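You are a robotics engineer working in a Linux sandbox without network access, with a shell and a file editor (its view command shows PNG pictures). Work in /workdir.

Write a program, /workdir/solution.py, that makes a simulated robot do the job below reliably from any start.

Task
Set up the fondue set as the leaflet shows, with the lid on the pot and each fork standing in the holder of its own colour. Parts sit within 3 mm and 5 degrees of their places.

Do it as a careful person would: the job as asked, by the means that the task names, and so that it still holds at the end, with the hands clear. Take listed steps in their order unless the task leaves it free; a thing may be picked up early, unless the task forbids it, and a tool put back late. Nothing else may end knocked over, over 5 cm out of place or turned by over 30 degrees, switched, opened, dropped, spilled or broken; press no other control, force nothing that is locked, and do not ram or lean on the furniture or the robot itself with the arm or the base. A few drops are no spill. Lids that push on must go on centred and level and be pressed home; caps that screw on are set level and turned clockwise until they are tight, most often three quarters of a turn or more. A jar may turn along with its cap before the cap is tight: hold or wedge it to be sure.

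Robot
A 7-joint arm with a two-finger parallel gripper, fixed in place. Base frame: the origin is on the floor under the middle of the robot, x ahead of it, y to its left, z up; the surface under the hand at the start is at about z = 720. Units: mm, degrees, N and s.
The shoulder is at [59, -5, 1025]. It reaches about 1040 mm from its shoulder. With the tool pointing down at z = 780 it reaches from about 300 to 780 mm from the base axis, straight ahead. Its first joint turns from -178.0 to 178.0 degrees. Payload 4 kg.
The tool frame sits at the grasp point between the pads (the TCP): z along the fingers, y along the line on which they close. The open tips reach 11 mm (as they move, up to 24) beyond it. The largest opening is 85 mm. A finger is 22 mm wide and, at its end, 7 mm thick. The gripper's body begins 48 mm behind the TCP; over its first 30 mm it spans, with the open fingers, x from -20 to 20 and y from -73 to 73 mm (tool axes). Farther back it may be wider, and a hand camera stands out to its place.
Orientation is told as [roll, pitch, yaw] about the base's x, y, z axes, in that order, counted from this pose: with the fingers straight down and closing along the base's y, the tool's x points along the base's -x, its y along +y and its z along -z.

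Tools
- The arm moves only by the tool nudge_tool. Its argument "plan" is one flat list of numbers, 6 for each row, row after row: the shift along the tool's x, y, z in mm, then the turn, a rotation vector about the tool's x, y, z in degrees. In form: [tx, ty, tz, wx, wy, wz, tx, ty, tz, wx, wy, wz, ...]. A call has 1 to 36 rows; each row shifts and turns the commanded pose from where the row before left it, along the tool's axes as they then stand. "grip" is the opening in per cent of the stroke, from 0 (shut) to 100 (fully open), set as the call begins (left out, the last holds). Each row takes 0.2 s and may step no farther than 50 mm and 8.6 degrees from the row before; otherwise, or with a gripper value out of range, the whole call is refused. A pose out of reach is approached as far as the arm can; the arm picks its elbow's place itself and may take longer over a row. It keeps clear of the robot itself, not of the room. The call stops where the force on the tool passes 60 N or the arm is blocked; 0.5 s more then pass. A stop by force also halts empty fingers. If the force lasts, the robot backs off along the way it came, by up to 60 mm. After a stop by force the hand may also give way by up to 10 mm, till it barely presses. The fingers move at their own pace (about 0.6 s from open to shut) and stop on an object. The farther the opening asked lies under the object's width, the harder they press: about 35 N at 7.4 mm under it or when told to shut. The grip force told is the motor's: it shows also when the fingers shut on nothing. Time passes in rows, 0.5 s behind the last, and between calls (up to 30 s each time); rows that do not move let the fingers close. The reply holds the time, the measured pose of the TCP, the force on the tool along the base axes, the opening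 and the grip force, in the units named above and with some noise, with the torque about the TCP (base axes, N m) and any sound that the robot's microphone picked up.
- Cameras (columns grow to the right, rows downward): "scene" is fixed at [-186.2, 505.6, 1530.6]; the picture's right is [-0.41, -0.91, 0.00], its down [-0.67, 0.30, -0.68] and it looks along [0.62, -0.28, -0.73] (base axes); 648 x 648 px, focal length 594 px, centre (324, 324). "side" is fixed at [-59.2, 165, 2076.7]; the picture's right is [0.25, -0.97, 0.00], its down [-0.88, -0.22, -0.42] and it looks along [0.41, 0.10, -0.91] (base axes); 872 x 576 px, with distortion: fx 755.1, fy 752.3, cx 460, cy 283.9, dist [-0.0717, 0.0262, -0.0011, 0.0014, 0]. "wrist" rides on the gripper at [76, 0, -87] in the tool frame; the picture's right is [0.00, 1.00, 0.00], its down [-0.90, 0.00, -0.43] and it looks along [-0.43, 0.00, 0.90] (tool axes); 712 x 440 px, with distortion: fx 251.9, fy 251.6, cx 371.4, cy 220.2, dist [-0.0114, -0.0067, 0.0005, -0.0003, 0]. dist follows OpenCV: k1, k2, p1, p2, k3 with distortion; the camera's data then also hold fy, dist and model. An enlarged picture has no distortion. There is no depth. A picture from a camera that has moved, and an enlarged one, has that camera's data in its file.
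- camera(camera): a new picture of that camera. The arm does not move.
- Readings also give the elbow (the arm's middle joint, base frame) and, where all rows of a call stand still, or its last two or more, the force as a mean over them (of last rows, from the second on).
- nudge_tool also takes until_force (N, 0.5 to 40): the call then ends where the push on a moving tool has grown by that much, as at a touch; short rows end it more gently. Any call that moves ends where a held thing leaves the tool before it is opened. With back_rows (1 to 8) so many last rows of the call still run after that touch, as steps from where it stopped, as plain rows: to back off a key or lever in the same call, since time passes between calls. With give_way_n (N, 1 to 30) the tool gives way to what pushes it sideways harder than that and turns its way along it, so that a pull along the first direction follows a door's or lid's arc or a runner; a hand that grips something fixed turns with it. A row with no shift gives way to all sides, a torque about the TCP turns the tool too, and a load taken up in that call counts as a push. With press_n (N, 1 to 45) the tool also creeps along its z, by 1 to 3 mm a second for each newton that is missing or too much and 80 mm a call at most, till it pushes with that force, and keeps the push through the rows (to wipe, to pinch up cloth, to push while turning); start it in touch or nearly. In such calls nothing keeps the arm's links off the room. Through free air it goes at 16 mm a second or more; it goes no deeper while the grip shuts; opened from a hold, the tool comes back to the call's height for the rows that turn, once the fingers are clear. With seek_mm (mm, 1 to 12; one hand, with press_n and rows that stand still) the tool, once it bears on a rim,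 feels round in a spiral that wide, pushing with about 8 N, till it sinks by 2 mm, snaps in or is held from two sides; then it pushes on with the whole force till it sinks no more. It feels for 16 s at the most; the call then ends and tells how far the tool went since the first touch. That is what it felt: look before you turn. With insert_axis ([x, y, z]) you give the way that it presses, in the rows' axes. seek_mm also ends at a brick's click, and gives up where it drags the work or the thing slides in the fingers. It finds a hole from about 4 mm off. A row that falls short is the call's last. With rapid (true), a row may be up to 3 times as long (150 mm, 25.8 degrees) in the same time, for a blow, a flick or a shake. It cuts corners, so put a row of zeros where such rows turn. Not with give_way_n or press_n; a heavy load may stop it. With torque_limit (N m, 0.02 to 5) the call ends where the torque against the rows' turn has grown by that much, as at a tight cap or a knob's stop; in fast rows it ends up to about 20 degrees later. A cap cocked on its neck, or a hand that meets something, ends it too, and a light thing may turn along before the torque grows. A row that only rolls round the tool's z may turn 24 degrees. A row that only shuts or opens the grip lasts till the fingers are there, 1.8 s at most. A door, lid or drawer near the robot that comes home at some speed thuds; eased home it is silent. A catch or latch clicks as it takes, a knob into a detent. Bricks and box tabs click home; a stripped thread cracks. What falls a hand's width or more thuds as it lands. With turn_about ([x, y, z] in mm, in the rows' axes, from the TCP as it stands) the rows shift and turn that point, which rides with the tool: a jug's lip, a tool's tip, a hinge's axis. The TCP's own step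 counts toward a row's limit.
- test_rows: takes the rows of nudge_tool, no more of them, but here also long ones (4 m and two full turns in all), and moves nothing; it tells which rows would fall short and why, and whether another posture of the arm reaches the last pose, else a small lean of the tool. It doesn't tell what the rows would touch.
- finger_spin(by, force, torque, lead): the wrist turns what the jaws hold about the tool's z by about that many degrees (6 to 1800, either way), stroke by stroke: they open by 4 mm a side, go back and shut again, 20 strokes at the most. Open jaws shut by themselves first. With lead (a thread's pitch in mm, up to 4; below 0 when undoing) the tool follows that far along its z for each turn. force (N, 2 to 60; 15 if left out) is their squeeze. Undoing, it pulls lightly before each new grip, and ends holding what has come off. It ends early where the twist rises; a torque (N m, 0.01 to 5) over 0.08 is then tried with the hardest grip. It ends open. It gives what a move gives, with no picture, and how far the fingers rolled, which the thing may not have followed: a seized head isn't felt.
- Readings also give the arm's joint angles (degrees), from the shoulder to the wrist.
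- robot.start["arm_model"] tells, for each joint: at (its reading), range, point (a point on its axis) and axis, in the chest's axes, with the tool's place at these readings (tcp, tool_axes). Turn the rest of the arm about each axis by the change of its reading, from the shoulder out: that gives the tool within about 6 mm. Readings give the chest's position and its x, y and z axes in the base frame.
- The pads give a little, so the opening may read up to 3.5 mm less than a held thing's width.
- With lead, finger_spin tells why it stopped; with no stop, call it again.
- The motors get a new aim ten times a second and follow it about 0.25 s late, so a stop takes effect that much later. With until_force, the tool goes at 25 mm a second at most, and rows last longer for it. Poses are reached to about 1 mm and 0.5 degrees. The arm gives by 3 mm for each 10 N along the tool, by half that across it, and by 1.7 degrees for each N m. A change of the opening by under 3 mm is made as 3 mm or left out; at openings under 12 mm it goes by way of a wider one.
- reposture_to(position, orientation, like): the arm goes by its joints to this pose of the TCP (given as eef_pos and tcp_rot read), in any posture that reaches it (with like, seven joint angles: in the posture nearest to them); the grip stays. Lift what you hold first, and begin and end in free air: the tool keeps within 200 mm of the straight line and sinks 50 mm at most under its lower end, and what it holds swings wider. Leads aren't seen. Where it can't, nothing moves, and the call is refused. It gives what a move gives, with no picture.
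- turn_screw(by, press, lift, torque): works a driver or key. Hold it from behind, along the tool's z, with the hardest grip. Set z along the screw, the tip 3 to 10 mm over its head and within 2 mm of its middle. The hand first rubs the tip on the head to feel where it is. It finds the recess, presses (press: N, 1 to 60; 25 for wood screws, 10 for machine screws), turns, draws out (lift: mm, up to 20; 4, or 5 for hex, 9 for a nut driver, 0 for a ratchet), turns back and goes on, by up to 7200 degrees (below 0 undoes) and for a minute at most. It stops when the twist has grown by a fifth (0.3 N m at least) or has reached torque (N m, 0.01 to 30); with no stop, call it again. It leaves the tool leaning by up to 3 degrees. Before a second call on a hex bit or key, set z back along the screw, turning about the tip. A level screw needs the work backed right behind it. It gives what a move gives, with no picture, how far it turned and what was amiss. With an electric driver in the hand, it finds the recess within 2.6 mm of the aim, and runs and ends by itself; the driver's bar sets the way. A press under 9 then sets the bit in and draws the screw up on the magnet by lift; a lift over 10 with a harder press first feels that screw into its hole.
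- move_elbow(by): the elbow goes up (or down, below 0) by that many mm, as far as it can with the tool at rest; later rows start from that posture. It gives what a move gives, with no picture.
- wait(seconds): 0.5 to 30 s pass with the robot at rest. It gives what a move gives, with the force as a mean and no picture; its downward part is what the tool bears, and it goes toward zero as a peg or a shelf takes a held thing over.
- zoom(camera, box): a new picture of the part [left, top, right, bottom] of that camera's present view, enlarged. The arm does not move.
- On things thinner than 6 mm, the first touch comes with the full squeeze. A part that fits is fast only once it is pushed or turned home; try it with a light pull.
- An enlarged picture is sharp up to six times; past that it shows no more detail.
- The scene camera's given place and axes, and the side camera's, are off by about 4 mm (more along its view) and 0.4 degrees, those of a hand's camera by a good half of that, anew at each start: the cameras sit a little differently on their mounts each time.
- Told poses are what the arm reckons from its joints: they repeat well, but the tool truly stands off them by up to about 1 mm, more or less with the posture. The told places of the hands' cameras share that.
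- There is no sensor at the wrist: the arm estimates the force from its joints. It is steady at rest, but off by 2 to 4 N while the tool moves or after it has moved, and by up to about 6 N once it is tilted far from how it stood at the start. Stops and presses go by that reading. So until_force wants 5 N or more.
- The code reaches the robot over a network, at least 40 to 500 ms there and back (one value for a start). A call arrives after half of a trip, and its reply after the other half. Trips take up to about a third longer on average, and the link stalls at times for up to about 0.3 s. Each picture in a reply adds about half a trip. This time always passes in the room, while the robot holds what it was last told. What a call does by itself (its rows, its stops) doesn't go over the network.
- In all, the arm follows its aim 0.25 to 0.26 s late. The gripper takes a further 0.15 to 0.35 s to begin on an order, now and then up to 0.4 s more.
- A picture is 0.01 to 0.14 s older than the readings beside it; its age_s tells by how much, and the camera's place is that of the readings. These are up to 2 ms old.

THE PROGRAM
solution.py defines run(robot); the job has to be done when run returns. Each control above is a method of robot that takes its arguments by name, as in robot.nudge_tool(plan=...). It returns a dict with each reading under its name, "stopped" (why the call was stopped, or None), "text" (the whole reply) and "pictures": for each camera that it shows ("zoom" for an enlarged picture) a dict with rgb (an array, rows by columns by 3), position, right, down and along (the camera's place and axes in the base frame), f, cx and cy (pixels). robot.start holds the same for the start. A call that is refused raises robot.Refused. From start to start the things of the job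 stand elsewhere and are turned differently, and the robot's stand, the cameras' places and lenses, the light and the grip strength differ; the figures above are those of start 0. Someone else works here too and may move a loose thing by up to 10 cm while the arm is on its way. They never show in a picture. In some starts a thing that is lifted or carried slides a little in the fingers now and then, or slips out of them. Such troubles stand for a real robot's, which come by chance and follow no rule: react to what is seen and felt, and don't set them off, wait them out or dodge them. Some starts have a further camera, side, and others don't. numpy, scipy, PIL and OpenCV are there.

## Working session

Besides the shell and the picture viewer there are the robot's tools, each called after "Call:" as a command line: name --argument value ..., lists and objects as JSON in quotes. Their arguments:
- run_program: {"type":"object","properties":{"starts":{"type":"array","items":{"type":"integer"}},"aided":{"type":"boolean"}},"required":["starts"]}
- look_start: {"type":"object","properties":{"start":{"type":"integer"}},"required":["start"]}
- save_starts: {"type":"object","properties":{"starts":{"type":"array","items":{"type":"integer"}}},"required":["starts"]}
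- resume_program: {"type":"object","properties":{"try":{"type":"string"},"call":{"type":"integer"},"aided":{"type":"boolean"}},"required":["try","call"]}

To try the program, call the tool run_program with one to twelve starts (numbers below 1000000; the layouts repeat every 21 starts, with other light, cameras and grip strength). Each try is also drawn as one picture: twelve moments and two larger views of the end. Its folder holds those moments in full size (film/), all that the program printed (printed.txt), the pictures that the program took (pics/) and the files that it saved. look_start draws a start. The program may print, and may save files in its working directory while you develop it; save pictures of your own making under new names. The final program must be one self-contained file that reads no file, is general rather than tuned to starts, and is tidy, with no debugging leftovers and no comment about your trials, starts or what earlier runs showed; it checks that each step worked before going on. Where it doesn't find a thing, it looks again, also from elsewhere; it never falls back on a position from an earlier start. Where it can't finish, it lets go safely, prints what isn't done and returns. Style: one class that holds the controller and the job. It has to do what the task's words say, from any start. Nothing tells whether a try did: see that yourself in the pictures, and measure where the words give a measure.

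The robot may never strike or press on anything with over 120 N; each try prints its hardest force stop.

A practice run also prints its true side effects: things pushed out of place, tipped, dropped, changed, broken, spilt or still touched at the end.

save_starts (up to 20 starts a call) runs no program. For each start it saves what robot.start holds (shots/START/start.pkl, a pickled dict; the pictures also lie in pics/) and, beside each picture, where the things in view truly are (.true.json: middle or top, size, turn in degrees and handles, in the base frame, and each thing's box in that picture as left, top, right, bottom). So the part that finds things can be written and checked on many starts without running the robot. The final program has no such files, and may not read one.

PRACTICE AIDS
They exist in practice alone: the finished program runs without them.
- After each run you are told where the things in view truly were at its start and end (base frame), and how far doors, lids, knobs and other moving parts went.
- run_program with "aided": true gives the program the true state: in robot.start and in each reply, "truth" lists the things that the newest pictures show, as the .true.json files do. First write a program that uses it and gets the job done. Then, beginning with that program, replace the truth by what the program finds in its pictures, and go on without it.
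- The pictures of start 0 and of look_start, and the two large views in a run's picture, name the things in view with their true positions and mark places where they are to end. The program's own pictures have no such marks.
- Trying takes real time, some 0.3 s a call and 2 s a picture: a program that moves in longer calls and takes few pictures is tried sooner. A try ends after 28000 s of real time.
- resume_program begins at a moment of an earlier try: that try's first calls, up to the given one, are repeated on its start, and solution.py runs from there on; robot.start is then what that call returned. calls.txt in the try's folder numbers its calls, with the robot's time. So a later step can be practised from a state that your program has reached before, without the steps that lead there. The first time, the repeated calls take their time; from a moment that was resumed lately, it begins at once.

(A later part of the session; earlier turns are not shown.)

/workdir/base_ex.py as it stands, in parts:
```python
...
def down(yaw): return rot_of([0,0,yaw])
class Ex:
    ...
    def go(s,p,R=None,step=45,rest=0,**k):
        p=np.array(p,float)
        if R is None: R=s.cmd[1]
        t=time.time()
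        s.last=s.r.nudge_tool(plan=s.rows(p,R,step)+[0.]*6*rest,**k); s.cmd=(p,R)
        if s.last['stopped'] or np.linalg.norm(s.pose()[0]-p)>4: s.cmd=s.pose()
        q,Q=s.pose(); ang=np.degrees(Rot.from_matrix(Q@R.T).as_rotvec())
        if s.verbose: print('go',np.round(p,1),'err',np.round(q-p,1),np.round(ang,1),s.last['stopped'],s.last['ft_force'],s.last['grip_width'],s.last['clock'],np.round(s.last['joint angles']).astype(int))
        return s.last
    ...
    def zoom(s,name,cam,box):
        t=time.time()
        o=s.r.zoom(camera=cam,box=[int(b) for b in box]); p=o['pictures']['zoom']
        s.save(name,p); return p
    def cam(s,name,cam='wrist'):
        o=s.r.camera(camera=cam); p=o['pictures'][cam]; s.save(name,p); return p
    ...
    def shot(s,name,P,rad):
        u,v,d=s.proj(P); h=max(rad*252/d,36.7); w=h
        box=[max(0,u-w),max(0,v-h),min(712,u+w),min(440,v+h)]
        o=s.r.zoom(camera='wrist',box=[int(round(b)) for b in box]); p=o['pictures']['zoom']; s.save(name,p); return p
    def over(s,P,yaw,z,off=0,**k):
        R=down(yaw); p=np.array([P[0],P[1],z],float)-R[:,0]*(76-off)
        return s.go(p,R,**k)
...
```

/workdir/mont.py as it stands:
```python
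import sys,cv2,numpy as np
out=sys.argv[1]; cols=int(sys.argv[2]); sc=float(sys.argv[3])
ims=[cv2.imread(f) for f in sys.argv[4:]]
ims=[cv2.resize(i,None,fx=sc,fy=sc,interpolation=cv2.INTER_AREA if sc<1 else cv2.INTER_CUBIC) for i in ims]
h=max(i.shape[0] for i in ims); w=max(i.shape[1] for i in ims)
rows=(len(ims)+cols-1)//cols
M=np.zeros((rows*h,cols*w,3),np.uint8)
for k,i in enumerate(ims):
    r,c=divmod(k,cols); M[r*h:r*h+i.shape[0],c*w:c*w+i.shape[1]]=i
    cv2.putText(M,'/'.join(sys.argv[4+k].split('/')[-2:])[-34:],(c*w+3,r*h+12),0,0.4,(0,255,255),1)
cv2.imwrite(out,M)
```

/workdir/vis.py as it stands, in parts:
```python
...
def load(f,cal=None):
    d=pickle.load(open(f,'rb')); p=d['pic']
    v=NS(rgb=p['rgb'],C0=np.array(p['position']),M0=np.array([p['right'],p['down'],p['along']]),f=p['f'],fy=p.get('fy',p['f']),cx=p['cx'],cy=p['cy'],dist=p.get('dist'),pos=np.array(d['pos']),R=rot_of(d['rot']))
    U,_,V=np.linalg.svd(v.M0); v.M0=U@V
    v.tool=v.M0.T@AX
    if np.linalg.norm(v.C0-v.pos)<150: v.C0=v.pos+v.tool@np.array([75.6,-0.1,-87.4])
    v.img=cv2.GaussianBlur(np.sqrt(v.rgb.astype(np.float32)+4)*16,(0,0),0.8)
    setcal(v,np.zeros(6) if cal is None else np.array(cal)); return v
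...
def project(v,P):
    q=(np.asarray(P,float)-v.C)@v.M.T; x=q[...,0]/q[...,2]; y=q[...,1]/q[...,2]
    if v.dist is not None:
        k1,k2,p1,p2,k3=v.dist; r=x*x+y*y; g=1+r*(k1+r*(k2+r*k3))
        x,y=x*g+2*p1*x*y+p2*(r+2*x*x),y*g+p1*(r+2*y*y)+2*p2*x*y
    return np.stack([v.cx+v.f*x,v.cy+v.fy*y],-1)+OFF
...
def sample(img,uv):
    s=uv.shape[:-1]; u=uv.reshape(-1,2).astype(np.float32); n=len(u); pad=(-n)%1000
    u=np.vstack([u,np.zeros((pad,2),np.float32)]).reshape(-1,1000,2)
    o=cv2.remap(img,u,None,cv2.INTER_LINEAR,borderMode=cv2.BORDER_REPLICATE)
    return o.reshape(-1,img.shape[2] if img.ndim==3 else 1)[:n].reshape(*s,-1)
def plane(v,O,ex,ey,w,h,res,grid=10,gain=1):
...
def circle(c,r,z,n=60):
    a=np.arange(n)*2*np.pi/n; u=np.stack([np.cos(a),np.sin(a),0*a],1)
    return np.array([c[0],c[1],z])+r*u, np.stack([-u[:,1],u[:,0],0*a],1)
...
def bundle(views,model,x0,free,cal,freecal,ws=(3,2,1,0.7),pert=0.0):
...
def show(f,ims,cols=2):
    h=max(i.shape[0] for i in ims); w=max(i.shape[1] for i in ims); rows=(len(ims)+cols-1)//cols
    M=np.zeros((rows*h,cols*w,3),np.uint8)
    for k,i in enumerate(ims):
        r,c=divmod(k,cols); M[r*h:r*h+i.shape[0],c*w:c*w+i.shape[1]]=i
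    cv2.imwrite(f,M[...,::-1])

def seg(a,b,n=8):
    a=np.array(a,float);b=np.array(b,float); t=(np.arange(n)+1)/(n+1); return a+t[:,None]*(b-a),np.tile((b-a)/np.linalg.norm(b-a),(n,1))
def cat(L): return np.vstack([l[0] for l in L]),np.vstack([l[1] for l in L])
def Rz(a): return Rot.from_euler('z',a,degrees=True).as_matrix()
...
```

View /workdir/v/a.png

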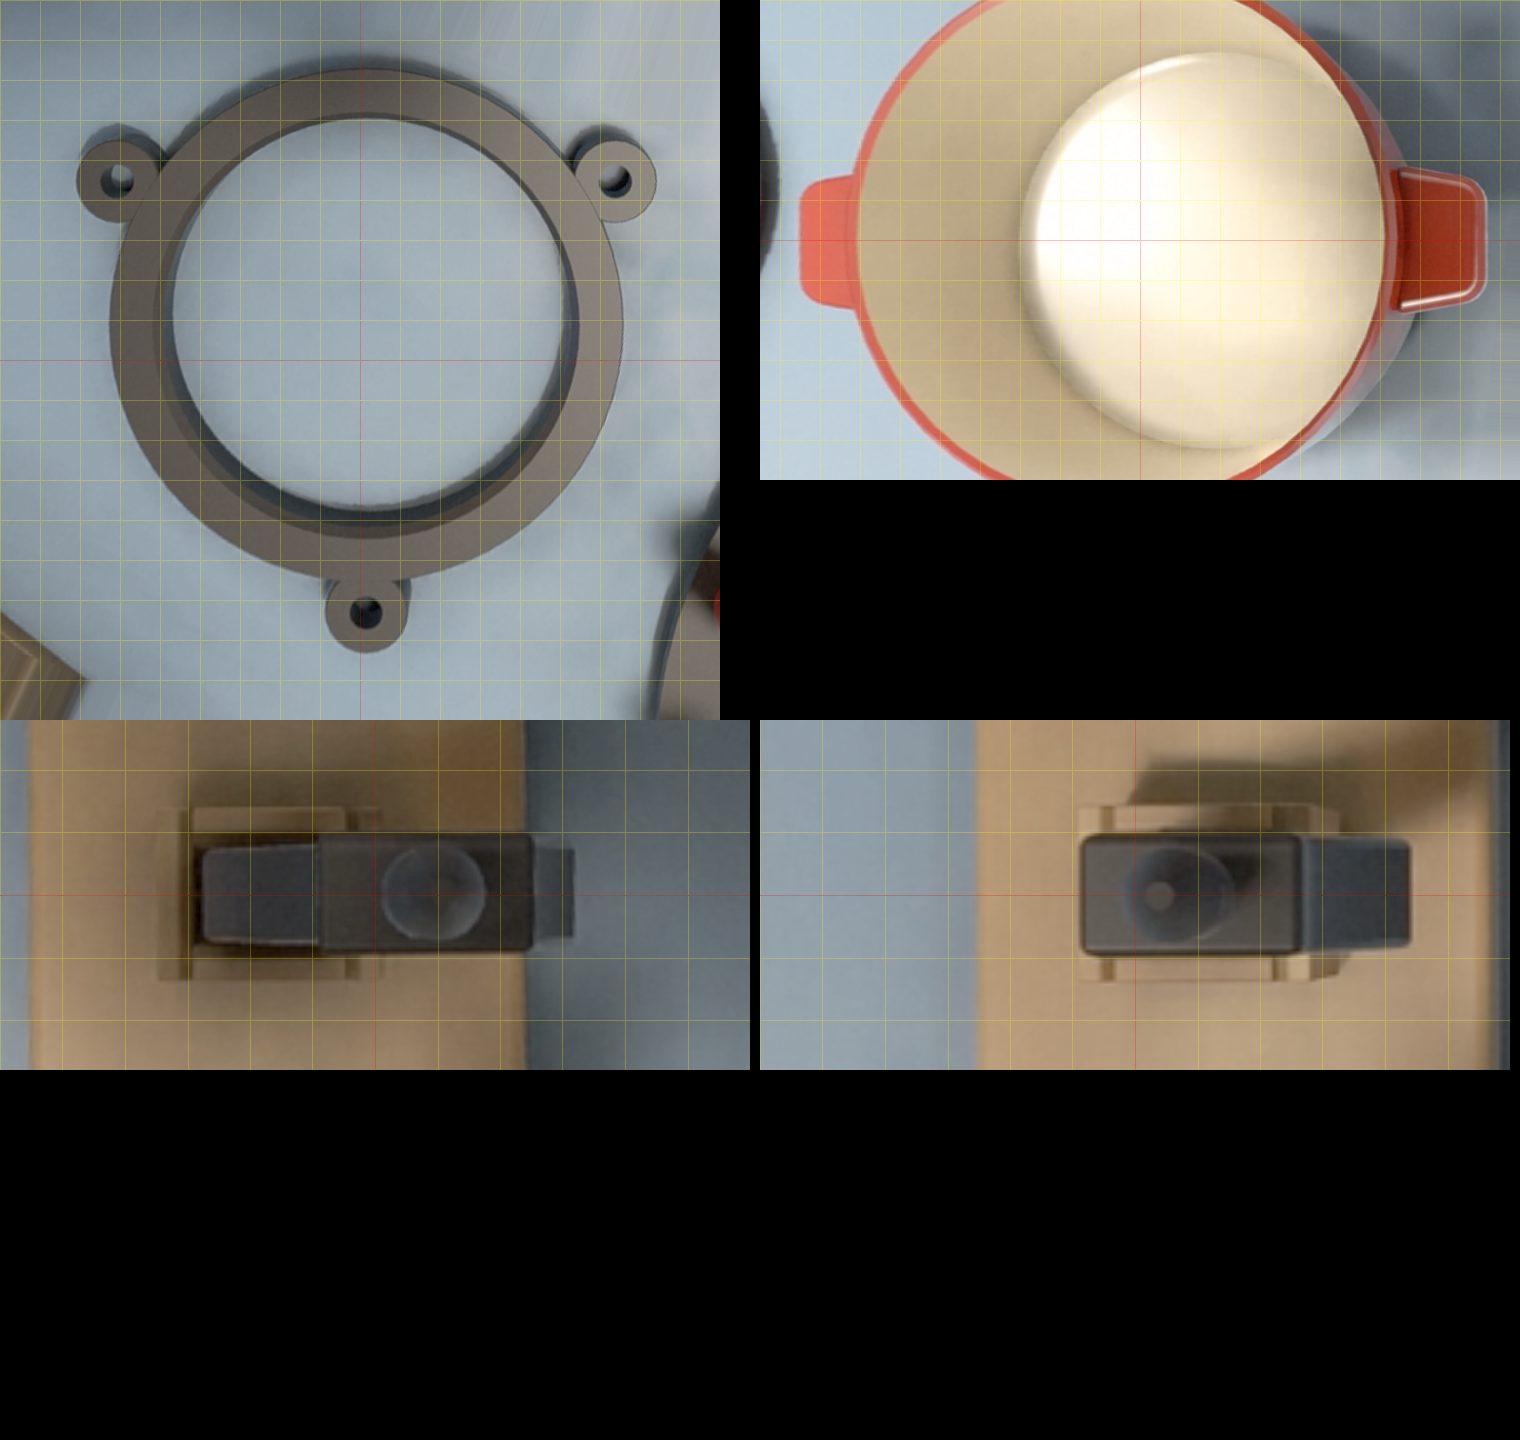

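```bash
cd /workdir; cat > m6.py <<'E'
from vis import *
s=pickle.load(open('shots/0/start.pkl','rb'))
def r(p,u):
    d=np.array([(u[0]-p['cx'])/p['f'],(u[1]-p['cy'])/p['f'],1]); 
    if 'dist' in p: d[:2]/=1+p['dist'][0]*(d[:2]@d[:2])
    d=d@np.array([p['right'],p['down'],p['along']]); return p['position'],d/np.linalg.norm(d)
for a,b in [((135,96),(474,21)),((219,235),(510,152)),((113,357),(340,246))]:
    A=np.zeros((3,3));B=np.zeros(3)
    for c,d in (r(s['pictures']['scene'],a),r(s['pictures']['side'],b)):
        Q=np.eye(3)-np.outer(d,d);A+=Q;B+=Q@c
    print(np.linalg.solve(A,B))
ims=[]
for i in range(20):
    s=pickle.load(open(f'shots/{i}/start.pkl','rb')); p=s['pictures']['side']
    import json
    T=json.load(open(f'shots/{i}/pics/000_side.true.json'))['things']; B=[t for t in T if 'base' in t['name']][0]['centre']
    v=NS(rgb=p['rgb'],C=p['position'],M=np.array([p['right'],p['down'],p['along']]),f=p['f'],fy=p.get('fy',p['f']),cx=p['cx'],cy=p['cy'],dist=p.get('dist'))
    ims.append(plane(v,[B[0],B[1],720],Rz(-45)[:,0],Rz(-45)[:,1],520,330,2.6,100))
show('v/a.png',ims,4)
E
python3 m6.py
cat base_ex.py > solution.py; cat >> solution.py <<'E'
def tilt(R,ax,a): return R@Rot.from_euler(ax,a,degrees=True).as_matrix()
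def run(robot):
    e=Ex(robot); e.verbose=False
    T={}
    for t in robot.start['truth']: T.setdefault(t['name'],[]).append(np.array(t['centre']))
    B=T['fondue stand base'][0]; az=np.degrees(np.arctan2(B[1],B[0]-60)); rb=np.hypot(B[1],B[0]-60)
    def at(a,r,z): return np.array([60+r*np.cos(np.radians(a)),r*np.sin(np.radians(a)),z])
    e.go(e.cmd[0]*[1,1,0]+[0,0,1120])
    try:
        e.last=robot.reposture_to(position=at(az,430,1120).tolist(),orientation=[0,0,az-180],like=[az,20,0,70,0,90,0]); print(e.last['joint angles'],e.last['clock'],e.last['stopped'])
    except robot.Refused as x: print('REFUSED',x); return
    e.cmd=(at(az,430,1120),down(az-180))
    for k,da in enumerate([-30,0,30]):
        e.go(at(az+da,rb-10,1100),tilt(down(az+da-180),'y',14),rest=1); e.cam(f'sv{k}'); e.zoom(f'svz{k}','wrist',[150,0,590,272])
    for k,(dy,z,off,t) in enumerate([(-60,1000,40,0),(-150,900,76,0),(-240,1000,40,0),(-330,900,76,0)]):
        e.go(e.cmd[0]*[1,1,0]+[0,0,1000]); e.over(B,az+dy,1000,off=off); e.over(B,az+dy,z,off=off,rest=2); e.shot(f'cal{k}',B,135)
    e.go(e.cmd[0]*[1,1,0]+[0,0,1000]); e.go(e.cmd[0],down(az-200))
    e.go(B*[1,1,0]+[0,0,930],tilt(down(az-180),'y',22),rest=2); e.shot('cal4',B,135)
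    print(e.last['clock'],e.last['joint angles'])
E
```

```text
[963.4  391.26 995.92]
[913.69 288.21 663.43]
[565.05 569.91 737.31]
```

View /workdir/v/a.png

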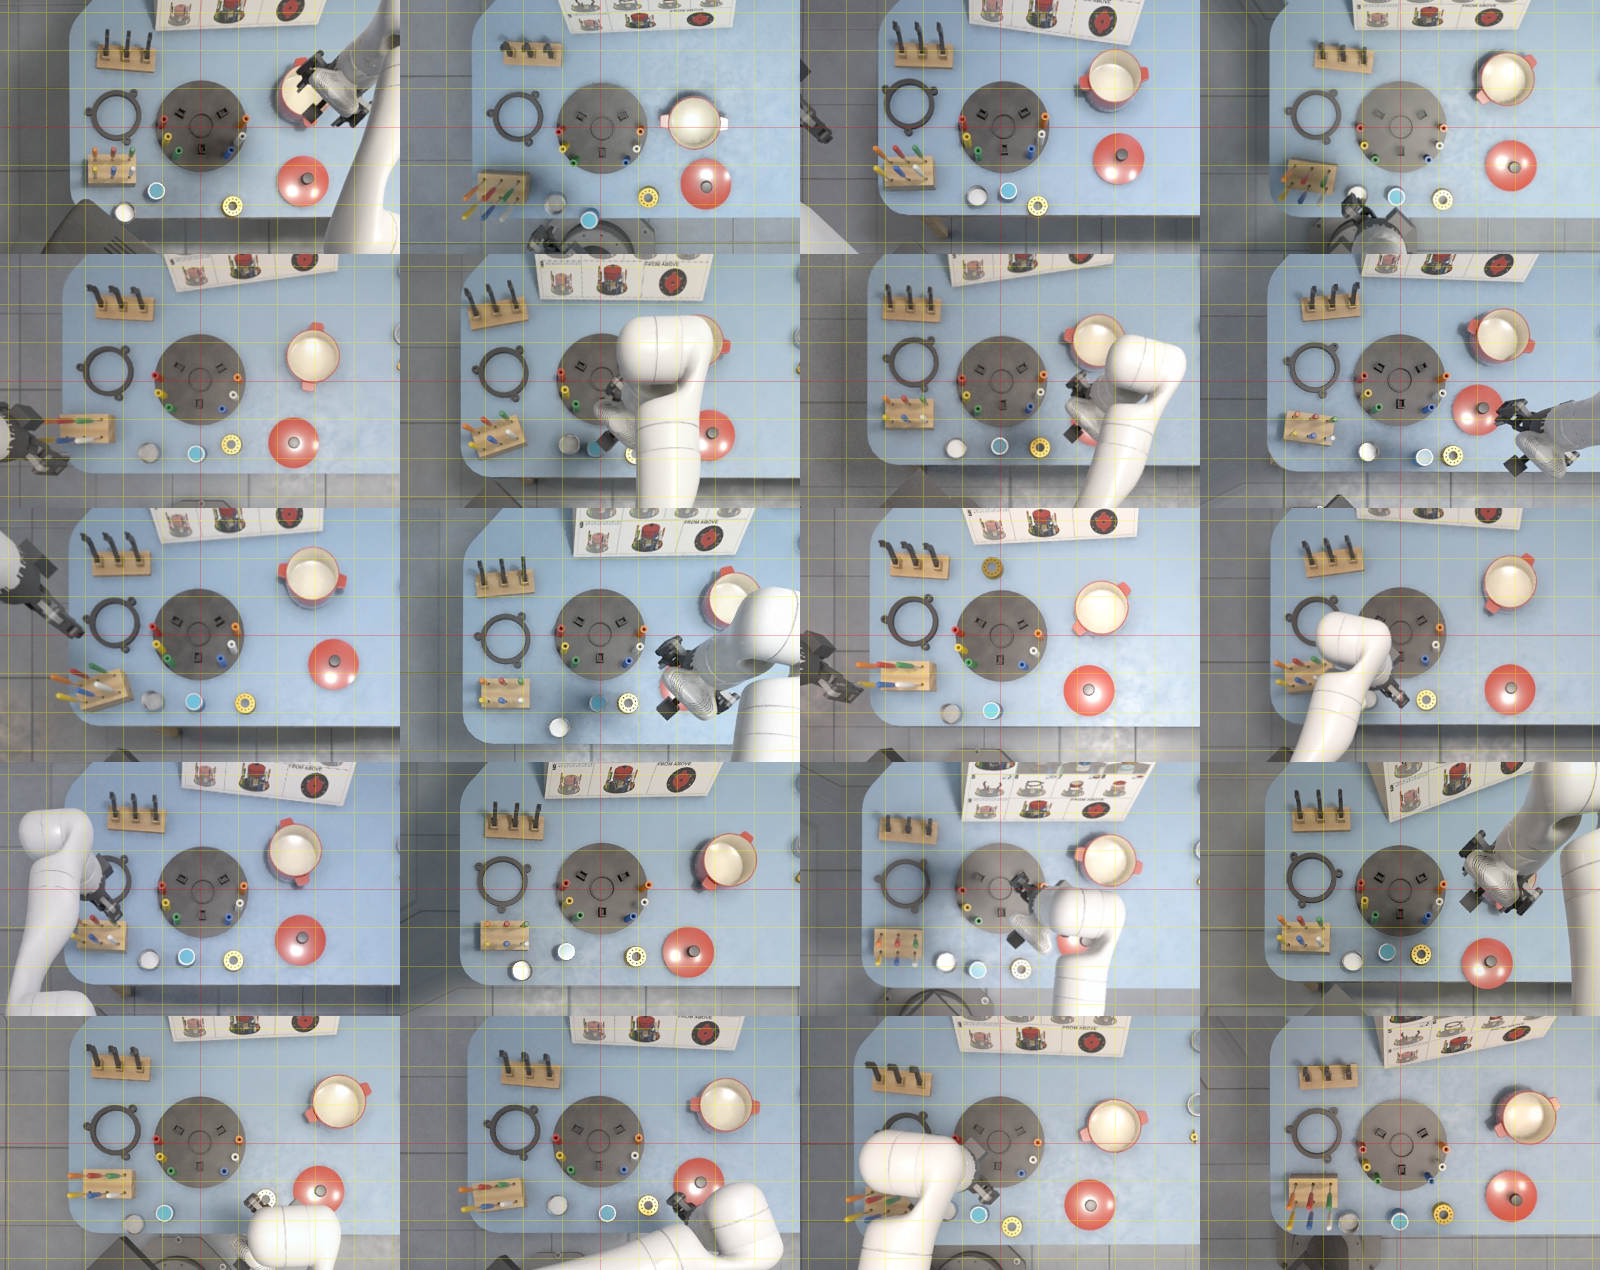

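Call:
run_program --starts '[5,19]' --aided true

```text
start 5: the program ran to its end; ended at 52 s after 31 calls; force stops 0; side effects: none; picture: runs/008_start5/film.png
truly, at the start (base frame, mm): fondue stand base middle [546.0, 202.0, 749.0], turned -45.0 degrees; burner cup middle [366.0, 140.0, 734.0], turned -49.0 degrees; fuel tin middle [406.0, 84.0, 738.0], turned 48.0 degrees; flame collar middle [470.0, 4.0, 728.0], turned -74.0 degrees; bowed leg middle [439.0, 551.0, 781.0], turned 55.0 degrees; bowed leg middle [482.0, 522.0, 781.0], turned 55.0 degrees; bowed leg middle [525.0, 493.0, 781.0], turned 55.0 degrees; pot ring middle [375.0, 387.0, 725.0], turned -20.0 degrees; fondue pot middle [761.0, 91.0, 751.0], turned -51.0 degrees; pot lid middle [640.0, -96.0, 740.0], turned 155.0 degrees; red fondue fork middle [260.0, 291.0, 808.0], turned -26.0 degrees; yellow fondue fork middle [202.0, 271.0, 808.0], turned -26.0 degrees; green fondue fork middle [298.0, 272.0, 808.0], turned -26.0 degrees; blue fondue fork middle [240.0, 252.0, 808.0], turned -26.0 degrees; white fondue fork middle [279.0, 233.0, 808.0], turned -26.0 degrees; orange fondue fork middle [221.0, 310.0, 808.0], turned -26.0 degrees
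truly, at the end (base frame, mm): fondue stand base middle [546.0, 202.0, 749.0], turned -45.0 degrees; burner cup middle [366.0, 140.0, 734.0], turned -49.0 degrees; fuel tin middle [406.0, 84.0, 738.0], turned 48.0 degrees; flame collar middle [470.0, 4.0, 728.0], turned -74.0 degrees; bowed leg middle [439.0, 551.0, 781.0], turned 55.0 degrees; bowed leg middle [482.0, 522.0, 781.0], turned 55.0 degrees; bowed leg middle [525.0, 493.0, 781.0], turned 55.0 degrees; pot ring middle [375.0, 387.0, 725.0], turned -20.0 degrees; fondue pot middle [761.0, 91.0, 751.0], turned -51.0 degrees; pot lid middle [640.0, -96.0, 740.0], turned 155.0 degrees; red fondue fork middle [260.0, 291.0, 808.0], turned -26.0 degrees; yellow fondue fork middle [202.0, 271.0, 808.0], turned -26.0 degrees; green fondue fork middle [298.0, 272.0, 808.0], turned -26.0 degrees; blue fondue fork middle [240.0, 252.0, 808.0], turned -26.0 degrees; white fondue fork middle [279.0, 233.0, 808.0], turned -26.0 degrees; orange fondue fork middle [221.0, 310.0, 808.0], turned -26.0 degrees
[21.5, 16.1, -1.2, 74.0, 0.2, 90.1, -0.2] 9.1 None
51.2 [18.6, 23.1, -5.2, 105.2, 4.6, 30.0, -4.0]

start 19: the program ran to its end; ended at 46 s after 31 calls; force stops 0; side effects: none; picture: runs/008_start19/film.png
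truly, at the start (base frame, mm): fondue stand base middle [549.0, 245.0, 749.0], turned -45.0 degrees; burner cup middle [316.0, 204.0, 734.0], turned 137.0 degrees; fuel tin middle [412.0, 120.0, 738.0], turned 32.0 degrees; flame collar middle [500.0, 46.0, 728.0], turned -43.0 degrees; bowed leg middle [511.0, 546.0, 781.0], turned 48.0 degrees; bowed leg middle [550.0, 511.0, 781.0], turned 48.0 degrees; bowed leg middle [588.0, 477.0, 781.0], turned 48.0 degrees; pot ring middle [413.0, 413.0, 725.0], turned -23.0 degrees; fondue pot middle [819.0, 85.0, 751.0], turned -19.0 degrees; pot lid middle [656.0, -48.0, 740.0], turned -178.0 degrees; red fondue fork middle [324.0, 338.0, 808.0], turned -45.0 degrees; yellow fondue fork middle [263.0, 338.0, 808.0], turned -45.0 degrees; green fondue fork middle [355.0, 308.0, 808.0], turned -45.0 degrees; blue fondue fork middle [293.0, 307.0, 808.0], turned -45.0 degrees; white fondue fork middle [324.0, 277.0, 808.0], turned -45.0 degrees; orange fondue fork middle [294.0, 369.0, 808.0], turned -45.0 degrees
truly, at the end (base frame, mm): fondue stand base middle [549.0, 245.0, 749.0], turned -45.0 degrees; burner cup middle [316.0, 204.0, 734.0], turned 137.0 degrees; fuel tin middle [412.0, 120.0, 738.0], turned 32.0 degrees; flame collar middle [500.0, 46.0, 728.0], turned -43.0 degrees; bowed leg middle [511.0, 546.0, 781.0], turned 48.0 degrees; bowed leg middle [550.0, 511.0, 781.0], turned 48.0 degrees; bowed leg middle [588.0, 477.0, 781.0], turned 48.0 degrees; pot ring middle [413.0, 413.0, 725.0], turned -23.0 degrees; fondue pot middle [819.0, 85.0, 751.0], turned -19.0 degrees; pot lid middle [656.0, -48.0, 740.0], turned -178.0 degrees; red fondue fork middle [324.0, 338.0, 808.0], turned -45.0 degrees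; yellow fondue fork middle [263.0, 338.0, 808.0], turned -45.0 degrees; green fondue fork middle [355.0, 308.0, 808.0], turned -45.0 degrees; blue fondue fork middle [293.0, 307.0, 808.0], turned -45.0 degrees; white fondue fork middle [324.0, 277.0, 808.0], turned -45.0 degrees; orange fondue fork middle [294.0, 369.0, 808.0], turned -45.0 degrees
[23.2, 16.1, -4.3, 73.9, 1.0, 90.1, -0.9] 9.2 None
46.1 [23.2, 25.5, -4.6, 101.4, 4.2, 31.4, -3.3]
```

Call:
run_program --starts '[7,10,13,15]' --aided true

```text
start 7: the program ran to its end; ended at 51 s after 31 calls; force stops 0; side effects: none; picture: runs/009_start7/film.png
truly, at the start (base frame, mm): fondue stand base middle [479.0, 316.0, 749.0], turned -45.0 degrees; burner cup middle [289.0, 244.0, 734.0], turned -52.0 degrees; fuel tin middle [376.0, 135.0, 738.0], turned 142.0 degrees; flame collar middle [436.0, 83.0, 728.0], turned -126.0 degrees; bowed leg middle [454.0, 616.0, 781.0], turned 50.0 degrees; bowed leg middle [494.0, 583.0, 781.0], turned 50.0 degrees; bowed leg middle [534.0, 550.0, 781.0], turned 50.0 degrees; pot ring middle [344.0, 486.0, 725.0], turned -28.0 degrees; fondue pot middle [720.0, 216.0, 751.0], turned -64.0 degrees; pot lid middle [569.0, 119.0, 740.0], turned -46.0 degrees; red fondue fork middle [234.0, 403.0, 808.0], turned -52.0 degrees; yellow fondue fork middle [173.0, 410.0, 808.0], turned -52.0 degrees; green fondue fork middle [260.0, 369.0, 808.0], turned -52.0 degrees; blue fondue fork middle [199.0, 376.0, 808.0], turned -52.0 degrees; white fondue fork middle [225.0, 342.0, 808.0], turned -52.0 degrees; orange fondue fork middle [207.0, 437.0, 808.0], turned -52.0 degrees
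truly, at the end (base frame, mm): fondue stand base middle [479.0, 316.0, 749.0], turned -45.0 degrees; burner cup middle [289.0, 244.0, 734.0], turned -52.0 degrees; fuel tin middle [376.0, 135.0, 738.0], turned 142.0 degrees; flame collar middle [436.0, 83.0, 728.0], turned -126.0 degrees; bowed leg middle [454.0, 616.0, 781.0], turned 50.0 degrees; bowed leg middle [494.0, 583.0, 781.0], turned 50.0 degrees; bowed leg middle [534.0, 550.0, 781.0], turned 50.0 degrees; pot ring middle [344.0, 486.0, 725.0], turned -28.0 degrees; fondue pot middle [720.0, 216.0, 751.0], turned -64.0 degrees; pot lid middle [569.0, 119.0, 740.0], turned -46.0 degrees; red fondue fork middle [234.0, 403.0, 808.0], turned -52.0 degrees; yellow fondue fork middle [173.0, 410.0, 808.0], turned -52.0 degrees; green fondue fork middle [260.0, 369.0, 808.0], turned -52.0 degrees; blue fondue fork middle [199.0, 376.0, 808.0], turned -52.0 degrees; white fondue fork middle [225.0, 342.0, 808.0], turned -52.0 degrees; orange fondue fork middle [207.0, 437.0, 808.0], turned -52.0 degrees
[35.8, 16.0, -1.6, 73.9, 0.5, 90.1, -0.4] 8.9 None
50.3 [33.5, 22.9, -4.6, 105.6, 4.3, 29.7, -3.5]

start 10: the program ran to its end; ended at 46 s after 31 calls; force stops 0; side effects: none; picture: runs/009_start10/film.png
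truly, at the start (base frame, mm): fondue stand base middle [587.0, 205.0, 749.0], turned -47.0 degrees; burner cup middle [355.0, 152.0, 734.0], turned -160.0 degrees; fuel tin middle [437.0, 81.0, 738.0], turned 177.0 degrees; flame collar middle [694.0, 344.0, 728.0], turned 78.0 degrees; bowed leg middle [539.0, 528.0, 781.0], turned 41.0 degrees; bowed leg middle [573.0, 489.0, 781.0], turned 41.0 degrees; bowed leg middle [608.0, 450.0, 781.0], turned 41.0 degrees; pot ring middle [448.0, 385.0, 725.0], turned -19.0 degrees; fondue pot middle [810.0, 64.0, 751.0], turned 177.0 degrees; pot lid middle [647.0, -54.0, 740.0], turned 38.0 degrees; red fondue fork middle [360.0, 303.0, 808.0], turned -45.0 degrees; yellow fondue fork middle [298.0, 302.0, 808.0], turned -45.0 degrees; green fondue fork middle [390.0, 272.0, 808.0], turned -45.0 degrees; blue fondue fork middle [328.0, 272.0, 808.0], turned -45.0 degrees; white fondue fork middle [359.0, 242.0, 808.0], turned -45.0 degrees; orange fondue fork middle [329.0, 333.0, 808.0], turned -45.0 degrees
truly, at the end (base frame, mm): fondue stand base middle [587.0, 205.0, 749.0], turned -47.0 degrees; burner cup middle [355.0, 152.0, 734.0], turned -160.0 degrees; fuel tin middle [437.0, 81.0, 738.0], turned 177.0 degrees; flame collar middle [694.0, 344.0, 728.0], turned 78.0 degrees; bowed leg middle [539.0, 528.0, 781.0], turned 41.0 degrees; bowed leg middle [573.0, 489.0, 781.0], turned 41.0 degrees; bowed leg middle [608.0, 450.0, 781.0], turned 41.0 degrees; pot ring middle [448.0, 385.0, 725.0], turned -19.0 degrees; fondue pot middle [810.0, 64.0, 751.0], turned 177.0 degrees; pot lid middle [647.0, -54.0, 740.0], turned 38.0 degrees; red fondue fork middle [360.0, 303.0, 808.0], turned -45.0 degrees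; yellow fondue fork middle [298.0, 302.0, 808.0], turned -45.0 degrees; green fondue fork middle [390.0, 272.0, 808.0], turned -45.0 degrees; blue fondue fork middle [328.0, 272.0, 808.0], turned -45.0 degrees; white fondue fork middle [359.0, 242.0, 808.0], turned -45.0 degrees; orange fondue fork middle [329.0, 333.0, 808.0], turned -45.0 degrees
[20.6, 16.1, -0.7, 73.8, 0.2, 90.3, 0.0] 8.7 None
46.3 [18.7, 27.5, -3.6, 97.6, 3.4, 33.2, -2.8]

start 13: the program ran to its end; ended at 48 s after 31 calls; force stops 0; side effects: none; picture: runs/009_start13/film.png
truly, at the start (base frame, mm): fondue stand base middle [508.0, 378.0, 749.0], turned -46.0 degrees; burner cup middle [212.0, 375.0, 734.0], turned -145.0 degrees; fuel tin middle [324.0, 330.0, 738.0], turned -69.0 degrees; flame collar middle [445.0, 193.0, 728.0], turned -72.0 degrees; bowed leg middle [435.0, 697.0, 781.0], turned 42.0 degrees; bowed leg middle [470.0, 658.0, 781.0], turned 42.0 degrees; bowed leg middle [505.0, 620.0, 781.0], turned 42.0 degrees; pot ring middle [335.0, 566.0, 725.0], turned -47.0 degrees; fondue pot middle [762.0, 207.0, 751.0], turned 7.0 degrees; pot lid middle [551.0, 105.0, 740.0], turned 47.0 degrees; red fondue fork middle [254.0, 480.0, 808.0], turned -45.0 degrees; yellow fondue fork middle [192.0, 479.0, 808.0], turned -45.0 degrees; green fondue fork middle [284.0, 449.0, 808.0], turned -45.0 degrees; blue fondue fork middle [222.0, 449.0, 808.0], turned -45.0 degrees; white fondue fork middle [253.0, 418.0, 808.0], turned -45.0 degrees; orange fondue fork middle [223.0, 510.0, 808.0], turned -45.0 degrees
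truly, at the end (base frame, mm): fondue stand base middle [508.0, 378.0, 749.0], turned -46.0 degrees; burner cup middle [212.0, 375.0, 734.0], turned -145.0 degrees; fuel tin middle [324.0, 330.0, 738.0], turned -69.0 degrees; flame collar middle [445.0, 193.0, 728.0], turned -72.0 degrees; bowed leg middle [435.0, 697.0, 781.0], turned 42.0 degrees; bowed leg middle [470.0, 658.0, 781.0], turned 42.0 degrees; bowed leg middle [505.0, 620.0, 781.0], turned 42.0 degrees; pot ring middle [335.0, 566.0, 725.0], turned -47.0 degrees; fondue pot middle [762.0, 207.0, 751.0], turned 7.0 degrees; pot lid middle [551.0, 105.0, 740.0], turned 47.0 degrees; red fondue fork middle [254.0, 480.0, 808.0], turned -45.0 degrees; yellow fondue fork middle [192.0, 479.0, 808.0], turned -45.0 degrees; green fondue fork middle [284.0, 449.0, 808.0], turned -45.0 degrees; blue fondue fork middle [222.0, 449.0, 808.0], turned -45.0 degrees; white fondue fork middle [253.0, 418.0, 808.0], turned -45.0 degrees; orange fondue fork middle [223.0, 510.0, 808.0], turned -45.0 degrees
[39.1, 16.0, -1.1, 74.0, 0.2, 90.0, 0.1] 6.5 None
47.4 [38.3, 29.7, -2.8, 93.8, 3.0, 34.7, -2.5]

start 15: the program ran to its end; ended at 44 s after 31 calls; force stops 0; side effects: none; picture: runs/009_start15/film.png
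truly, at the start (base frame, mm): fondue stand base middle [452.0, 271.0, 749.0], turned -46.0 degrees; burner cup middle [234.0, 225.0, 734.0], turned -51.0 degrees; fuel tin middle [310.0, 179.0, 738.0], turned -56.0 degrees; flame collar middle [372.0, 115.0, 728.0], turned 50.0 degrees; bowed leg middle [408.0, 590.0, 781.0], turned 47.0 degrees; bowed leg middle [446.0, 555.0, 781.0], turned 47.0 degrees; bowed leg middle [484.0, 519.0, 781.0], turned 47.0 degrees; pot ring middle [320.0, 452.0, 725.0], turned 55.0 degrees; fondue pot middle [654.0, 100.0, 751.0], turned 35.0 degrees; pot lid middle [479.0, -22.0, 740.0], turned -59.0 degrees; red fondue fork middle [203.0, 361.0, 808.0], turned -47.0 degrees; yellow fondue fork middle [141.0, 362.0, 808.0], turned -47.0 degrees; green fondue fork middle [232.0, 329.0, 808.0], turned -47.0 degrees; blue fondue fork middle [171.0, 331.0, 808.0], turned -47.0 degrees; white fondue fork middle [200.0, 299.0, 808.0], turned -47.0 degrees; orange fondue fork middle [173.0, 392.0, 808.0], turned -47.0 degrees
truly, at the end (base frame, mm): fondue stand base middle [452.0, 271.0, 749.0], turned -46.0 degrees; burner cup middle [234.0, 225.0, 734.0], turned -51.0 degrees; fuel tin middle [310.0, 179.0, 738.0], turned -56.0 degrees; flame collar middle [372.0, 115.0, 728.0], turned 50.0 degrees; bowed leg middle [408.0, 590.0, 781.0], turned 47.0 degrees; bowed leg middle [446.0, 555.0, 781.0], turned 47.0 degrees; bowed leg middle [484.0, 519.0, 781.0], turned 47.0 degrees; pot ring middle [320.0, 452.0, 725.0], turned 55.0 degrees; fondue pot middle [654.0, 100.0, 751.0], turned 35.0 degrees; pot lid middle [479.0, -22.0, 740.0], turned -59.0 degrees; red fondue fork middle [203.0, 361.0, 808.0], turned -47.0 degrees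; yellow fondue fork middle [141.0, 362.0, 808.0], turned -47.0 degrees; green fondue fork middle [232.0, 329.0, 808.0], turned -47.0 degrees; blue fondue fork middle [171.0, 331.0, 808.0], turned -47.0 degrees; white fondue fork middle [200.0, 299.0, 808.0], turned -47.0 degrees; orange fondue fork middle [173.0, 392.0, 808.0], turned -47.0 degrees
[32.4, 16.0, -2.8, 74.0, 0.6, 90.0, -0.2] 8.2 None
44.2 [25.6, 18.0, -11.1, 113.9, 8.4, 26.6, -7.5]
```

```bash
cd /workdir; ls -d runs/*; python3 mont.py v/a.png 3 0.8 runs/008_start5/sv?.png runs/009_start13/sv?.png runs/009_start10/svz?.png
```

```text
runs/002_start1
runs/003_start0
runs/004_start0
runs/005_start0
runs/006_start0
runs/007_start0
runs/008_start19
runs/008_start5
runs/009_start10
runs/009_start13
runs/009_start15
runs/009_start7
```

View /workdir/v/a.png

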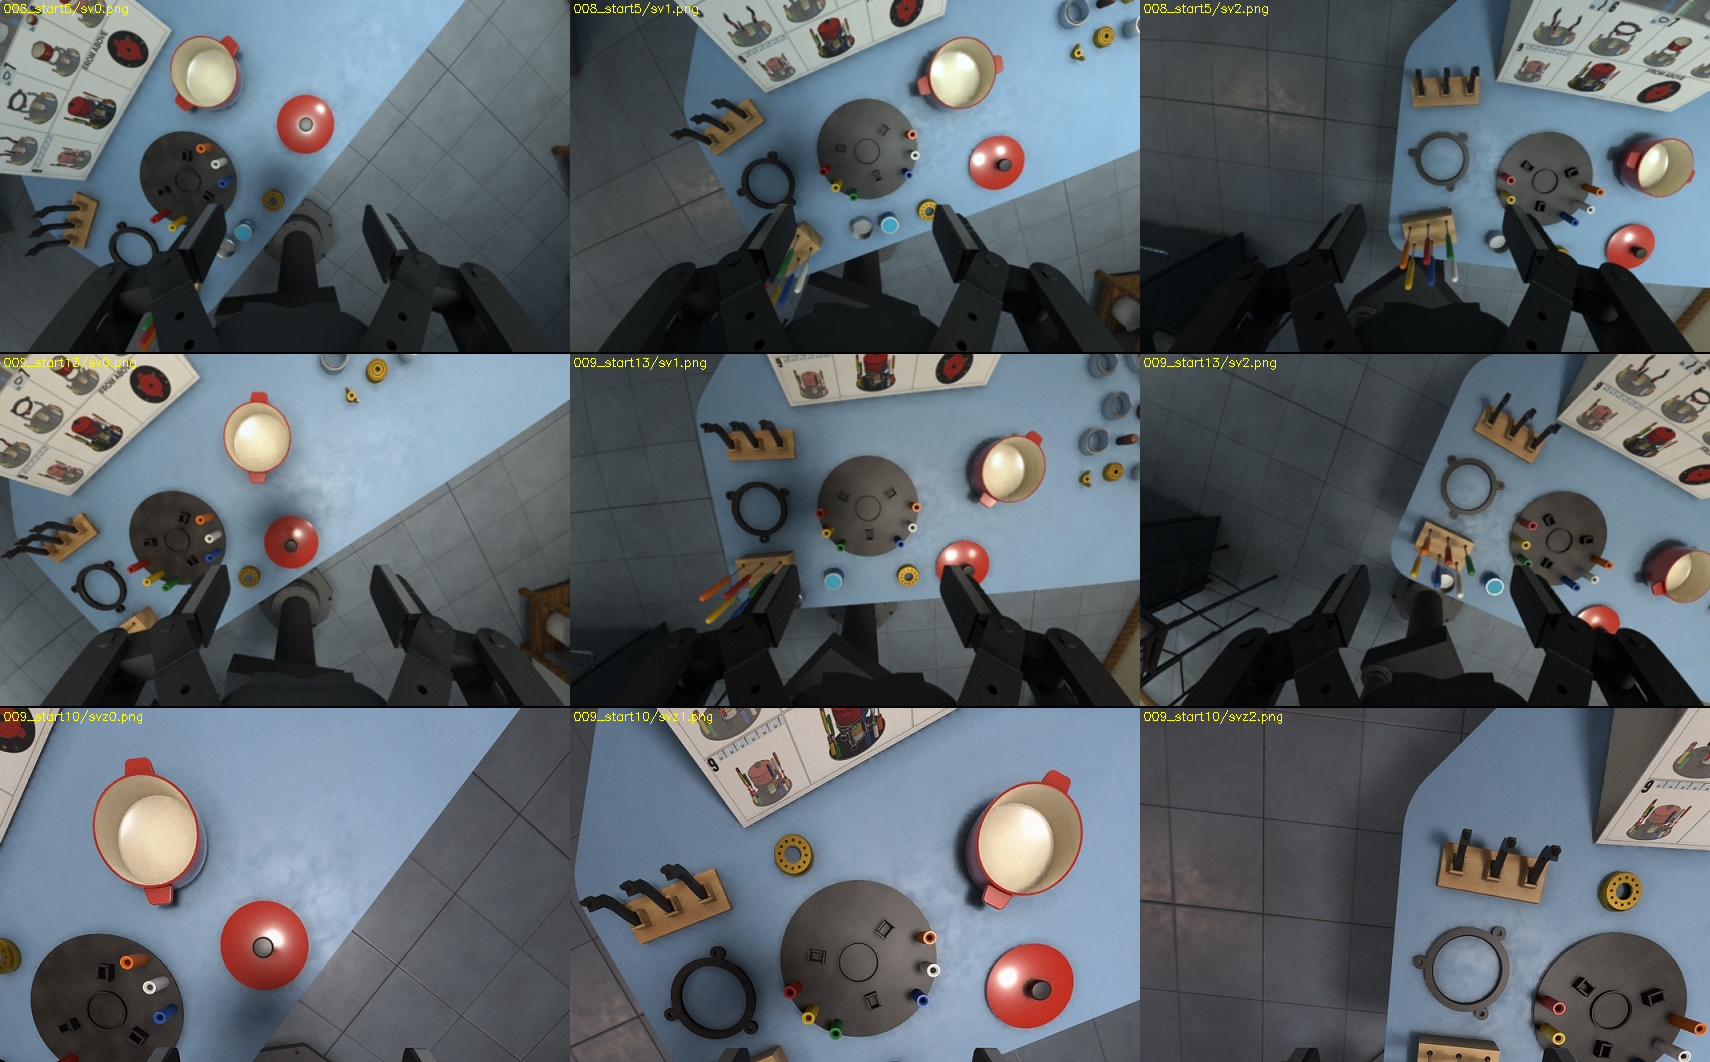

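```bash
cd /workdir; cat > m7.py <<'E'
from vis import *
cal=np.load('cal0.npy')
def L(*n): return [load(f'runs/{k}.pkl',cal) for k in n]
V=L('007_start0/forks0','007_start0/forks1','007_start0/forks2')
def rect(x,C):
    Q=Rz(x[2]); c=np.array([x[0],x[1],x[5]]); p=[(-x[3],-x[4],0),(x[3],-x[4],0),(x[3],x[4],0),(-x[3],x[4],0)]
    return cat([seg(c+Q@p[k],c+Q@p[(k+1)%4],20) for k in range(4)])
x,_,_,m,n=bundle(V,rect,[231,396,-45,64,37,770],range(6),cal,False,ws=(6,4,2,1,0.6)); print('block',x,m,n)
ims=[plane(V[1],[x[0],x[1],x[5]],Rz(x[2])[:,0],Rz(x[2])[:,1],75,45,0.2,10)]
W=L('004_start0/leg0','004_start0/leg1','007_start0/leg_above','005_start0/legs0')
y,_,_,m,n=bundle(W,rect,[467,576,-50,78,22,730],range(6),cal,False,ws=(5,3,2,1,0.6)); print('rack',y,m,n)
ims.append(plane(W[2],[y[0],y[1],y[5]],Rz(y[2])[:,0],Rz(y[2])[:,1],90,45,0.22,10))
ims.append(plane(W[0],[y[0],y[1],745],Rz(y[2])[:,0],Rz(y[2])[:,1],75,45,0.2,10))
v=load('runs/005_start0/s_forks.pkl')
ax=np.array([-np.sin(np.radians(4.4))*.707,-np.sin(np.radians(4.4))*.707,np.cos(np.radians(4.4))]); c=np.array([181,407,808.5]); ex=np.cross(ax,v.C-c); ex/=np.linalg.norm(ex)
ims.append(plane(v,c+ax*25,ax,ex,70,20,0.18,10))
show('v/a.png',ims)
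E
python3 m7.py
cat > m8.py <<'E'
from vis import *
import json,glob
def truth(s):
    T={}
    for t in max((json.load(open(f))['things'] for f in glob.glob(f'shots/{s}/pics/*.true.json')),key=len): T.setdefault(t['name'],[]).append(t)
    return T
def lc(c): c=np.log(c.astype(float)+6); return np.stack([c[...,0]-c[...,1],c[...,2]-c[...,1],c.mean(-1)],-1)
res={}
for d in sorted(glob.glob('runs/00[89]_*')):
    s=int(d.split('start')[1]); T=truth(s); V=[load(f'{d}/sv{k}.pkl') for k in range(3)]
    c=lambda n:np.array(T[n][0]['centre'],float)
    B=c('fondue stand base'); yb=T['fondue stand base'][0]['yaw']
    def ringp(c,r,z): return circle(c,r,z,24)[0]
    def med(P,vs): return np.median(np.vstack([lc(sample(v.rgb,project(v,np.atleast_2d(P)))) for v in vs]),0)
    t=med(ringp(B,135,720),V); res.setdefault('table',[]).append(t)
    it={'base':(ringp(B,85,729),V),'ring':(ringp(c('pot ring')+Rz(T['pot ring'][0]['yaw'])@[1.5,9,0],58,730),V[1:]),'lid':(ringp(c('pot lid'),45,735),V[:2]),'cream':(ringp(c('fondue pot'),45,782),V[:2]),'tin':(ringp(c('fuel tin'),10,756),V[1:2]),'collar':(ringp(c('flame collar'),15,737),V[:2]),
     'leg':(np.array([l['centre'] for l in T['bowed leg']])+Rz(T['bowed leg'][0]['yaw'])@[9,0,15],V[2:]),'rack':(np.array([l['centre'] for l in T['bowed leg']])[:2]+Rz(T['bowed leg'][0]['yaw'])@[-12,-26,-51],V[2:]),'floor':(ringp([0,750],80,720),V[2:]),'leaflet':(ringp(B[:2]+[260,200],40,800),V[1:2])}
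    for n,a in zip(('orange','white','blue','red','yellow','green'),(0,-25,-50,180,205,230)):
        f=T[n+' fondue fork'][0]; it['f_'+n]=(np.array(f['centre'])+np.outer([40,50,60,70],Rz(f['yaw'])@[0,-0.077,1]),V[2:])
        it['h_'+n]=(ringp(B[:2]+(Rz(yb+a)@[102,0,0])[:2],6.5,779),V[1:2])
    for k,(P,vs) in it.items(): res.setdefault(k,[]).append(med(P,vs)-t)
for k,v in res.items(): print(k.ljust(9),' '.join('(%.2f %.2f %.1f)'%tuple(x) for x in v))
E
python3 m8.py
```

```text
block [230.59 395.9  -45.16  60.14  36.01 765.94] 0.07589343416491973 198
rack [463.06 574.72 -49.84  75.77  25.02 730.71] 0.07619190663873415 141
table     (-0.15 0.12 5.0) (-0.24 0.13 4.9) (-0.13 0.13 5.2) (-0.16 0.09 5.0) (-0.13 0.07 4.9) (-0.15 0.11 5.0)
base      (0.22 -0.18 -0.7) (0.21 -0.17 -0.6) (0.21 -0.17 -0.8) (0.22 -0.18 -0.8) (0.21 -0.18 -0.7) (0.22 -0.18 -0.7)
ring      (0.20 -0.14 -1.0) (0.17 -0.13 -1.0) (0.19 -0.16 -1.1) (0.20 -0.17 -1.2) (0.22 -0.18 -1.1) (0.21 -0.17 -1.1)
lid       (1.10 -0.26 -0.4) (1.11 -0.27 -0.3) (1.14 -0.27 -0.5) (0.99 -0.25 -0.6) (0.99 -0.25 -0.5) (1.12 -0.27 -0.5)
cream     (0.26 -0.32 0.1) (0.26 -0.31 0.2) (0.21 -0.29 0.2) (0.25 -0.31 0.2) (0.25 -0.30 0.3) (0.26 -0.31 0.2)
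tin       (-0.62 0.04 -0.0) (-0.63 0.03 -0.0) (-0.62 0.02 -0.1) (-0.64 0.04 -0.1) (-0.63 0.04 -0.1) (-0.61 0.04 0.0)
collar    (0.40 -0.97 -0.7) (0.37 -0.78 -0.9) (0.39 -0.92 -0.7) (0.39 -0.96 -0.7) (0.38 -0.93 -0.7) (0.40 -0.93 -0.4)
leg       (0.12 -0.05 -1.4) (0.15 -0.16 -1.4) (0.11 0.01 -1.4) (-0.01 -0.02 -1.1) (0.13 -0.09 -1.3) (0.15 -0.06 -1.2)
rack      (0.39 -0.47 -0.2) (0.39 -0.47 -0.3) (0.34 -0.44 -0.2) (0.40 -0.51 -0.3) (0.40 -0.49 -0.2) (0.41 -0.49 -0.2)
floor     (0.16 -0.06 -0.4) (0.17 -0.10 -0.6) (0.16 -0.08 -0.6) (0.05 -0.04 -0.7) (0.26 -0.18 -0.2) (0.16 -0.08 -0.4)
leaflet   (0.21 -0.19 -0.2) (0.19 -0.17 0.2) (0.18 -0.17 0.1) (0.20 -0.18 0.2) (0.20 -0.19 -0.1) (0.20 -0.17 0.3)
f_orange  (0.87 -0.83 -1.0) (0.88 -1.10 -0.8) (0.89 -0.85 -1.2) (0.72 -0.62 -1.1) (0.90 -0.87 -0.9) (0.85 -0.79 -0.8)
h_orange  (0.53 -0.35 0.0) (0.47 -0.30 -0.1) (0.50 -0.42 -0.5) (0.60 -0.46 -0.3) (0.49 -0.33 0.1) (0.49 -0.32 0.2)
f_white   (0.24 -0.18 -0.5) (0.20 -0.18 -0.2) (0.23 -0.19 -0.6) (0.16 -0.13 -0.6) (0.27 -0.23 -0.3) (0.24 -0.17 -0.4)
h_white   (0.19 -0.16 0.3) (0.16 -0.15 0.2) (0.18 -0.17 -0.3) (0.18 -0.16 0.1) (0.17 -0.16 0.4) (0.17 -0.15 0.5)
f_blue    (-0.25 0.45 -1.2) (-0.29 0.45 -1.1) (-0.21 0.46 -1.4) (-0.15 0.40 -1.3) (-0.22 0.37 -1.1) (-0.19 0.41 -1.1)
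h_blue    (-0.04 0.26 -0.4) (0.01 0.13 -0.0) (-0.10 0.37 -0.9) (-0.04 0.28 -0.5) (-0.02 0.22 -0.3) (-0.04 0.23 -0.2)
f_red     (1.28 -0.16 -1.3) (1.23 -0.14 -1.1) (1.18 -0.12 -1.3) (0.97 -0.20 -1.3) (1.23 -0.16 -1.2) (1.20 -0.16 -1.2)
h_red     (1.22 -0.22 -1.3) (0.89 -0.14 -1.0) (1.04 -0.14 -1.2) (1.07 -0.17 -1.0) (1.10 -0.24 -1.1) (1.12 -0.21 -1.0)
f_yellow  (0.44 -1.55 -1.0) (0.43 -1.54 -0.8) (0.43 -1.63 -1.1) (0.36 -1.23 -1.1) (0.45 -1.70 -0.9) (0.42 -1.48 -0.8)
h_yellow  (0.39 -1.38 -0.7) (0.32 -0.79 -0.2) (0.32 -1.18 -0.5) (0.34 -1.03 -0.3) (0.37 -1.24 -0.6) (0.36 -1.10 -0.2)
f_green   (-0.48 -0.62 -1.3) (-0.67 -0.65 -1.2) (-0.48 -0.55 -1.3) (-0.48 -0.58 -1.3) (-0.49 -0.69 -1.2) (-0.46 -0.62 -1.3)
h_green   (-0.49 -0.70 -1.0) (-0.23 -0.30 -0.3) (-0.44 -0.61 -0.9) (-0.34 -0.55 -0.6) (-0.42 -0.61 -0.8) (-0.38 -0.55 -0.6)
```

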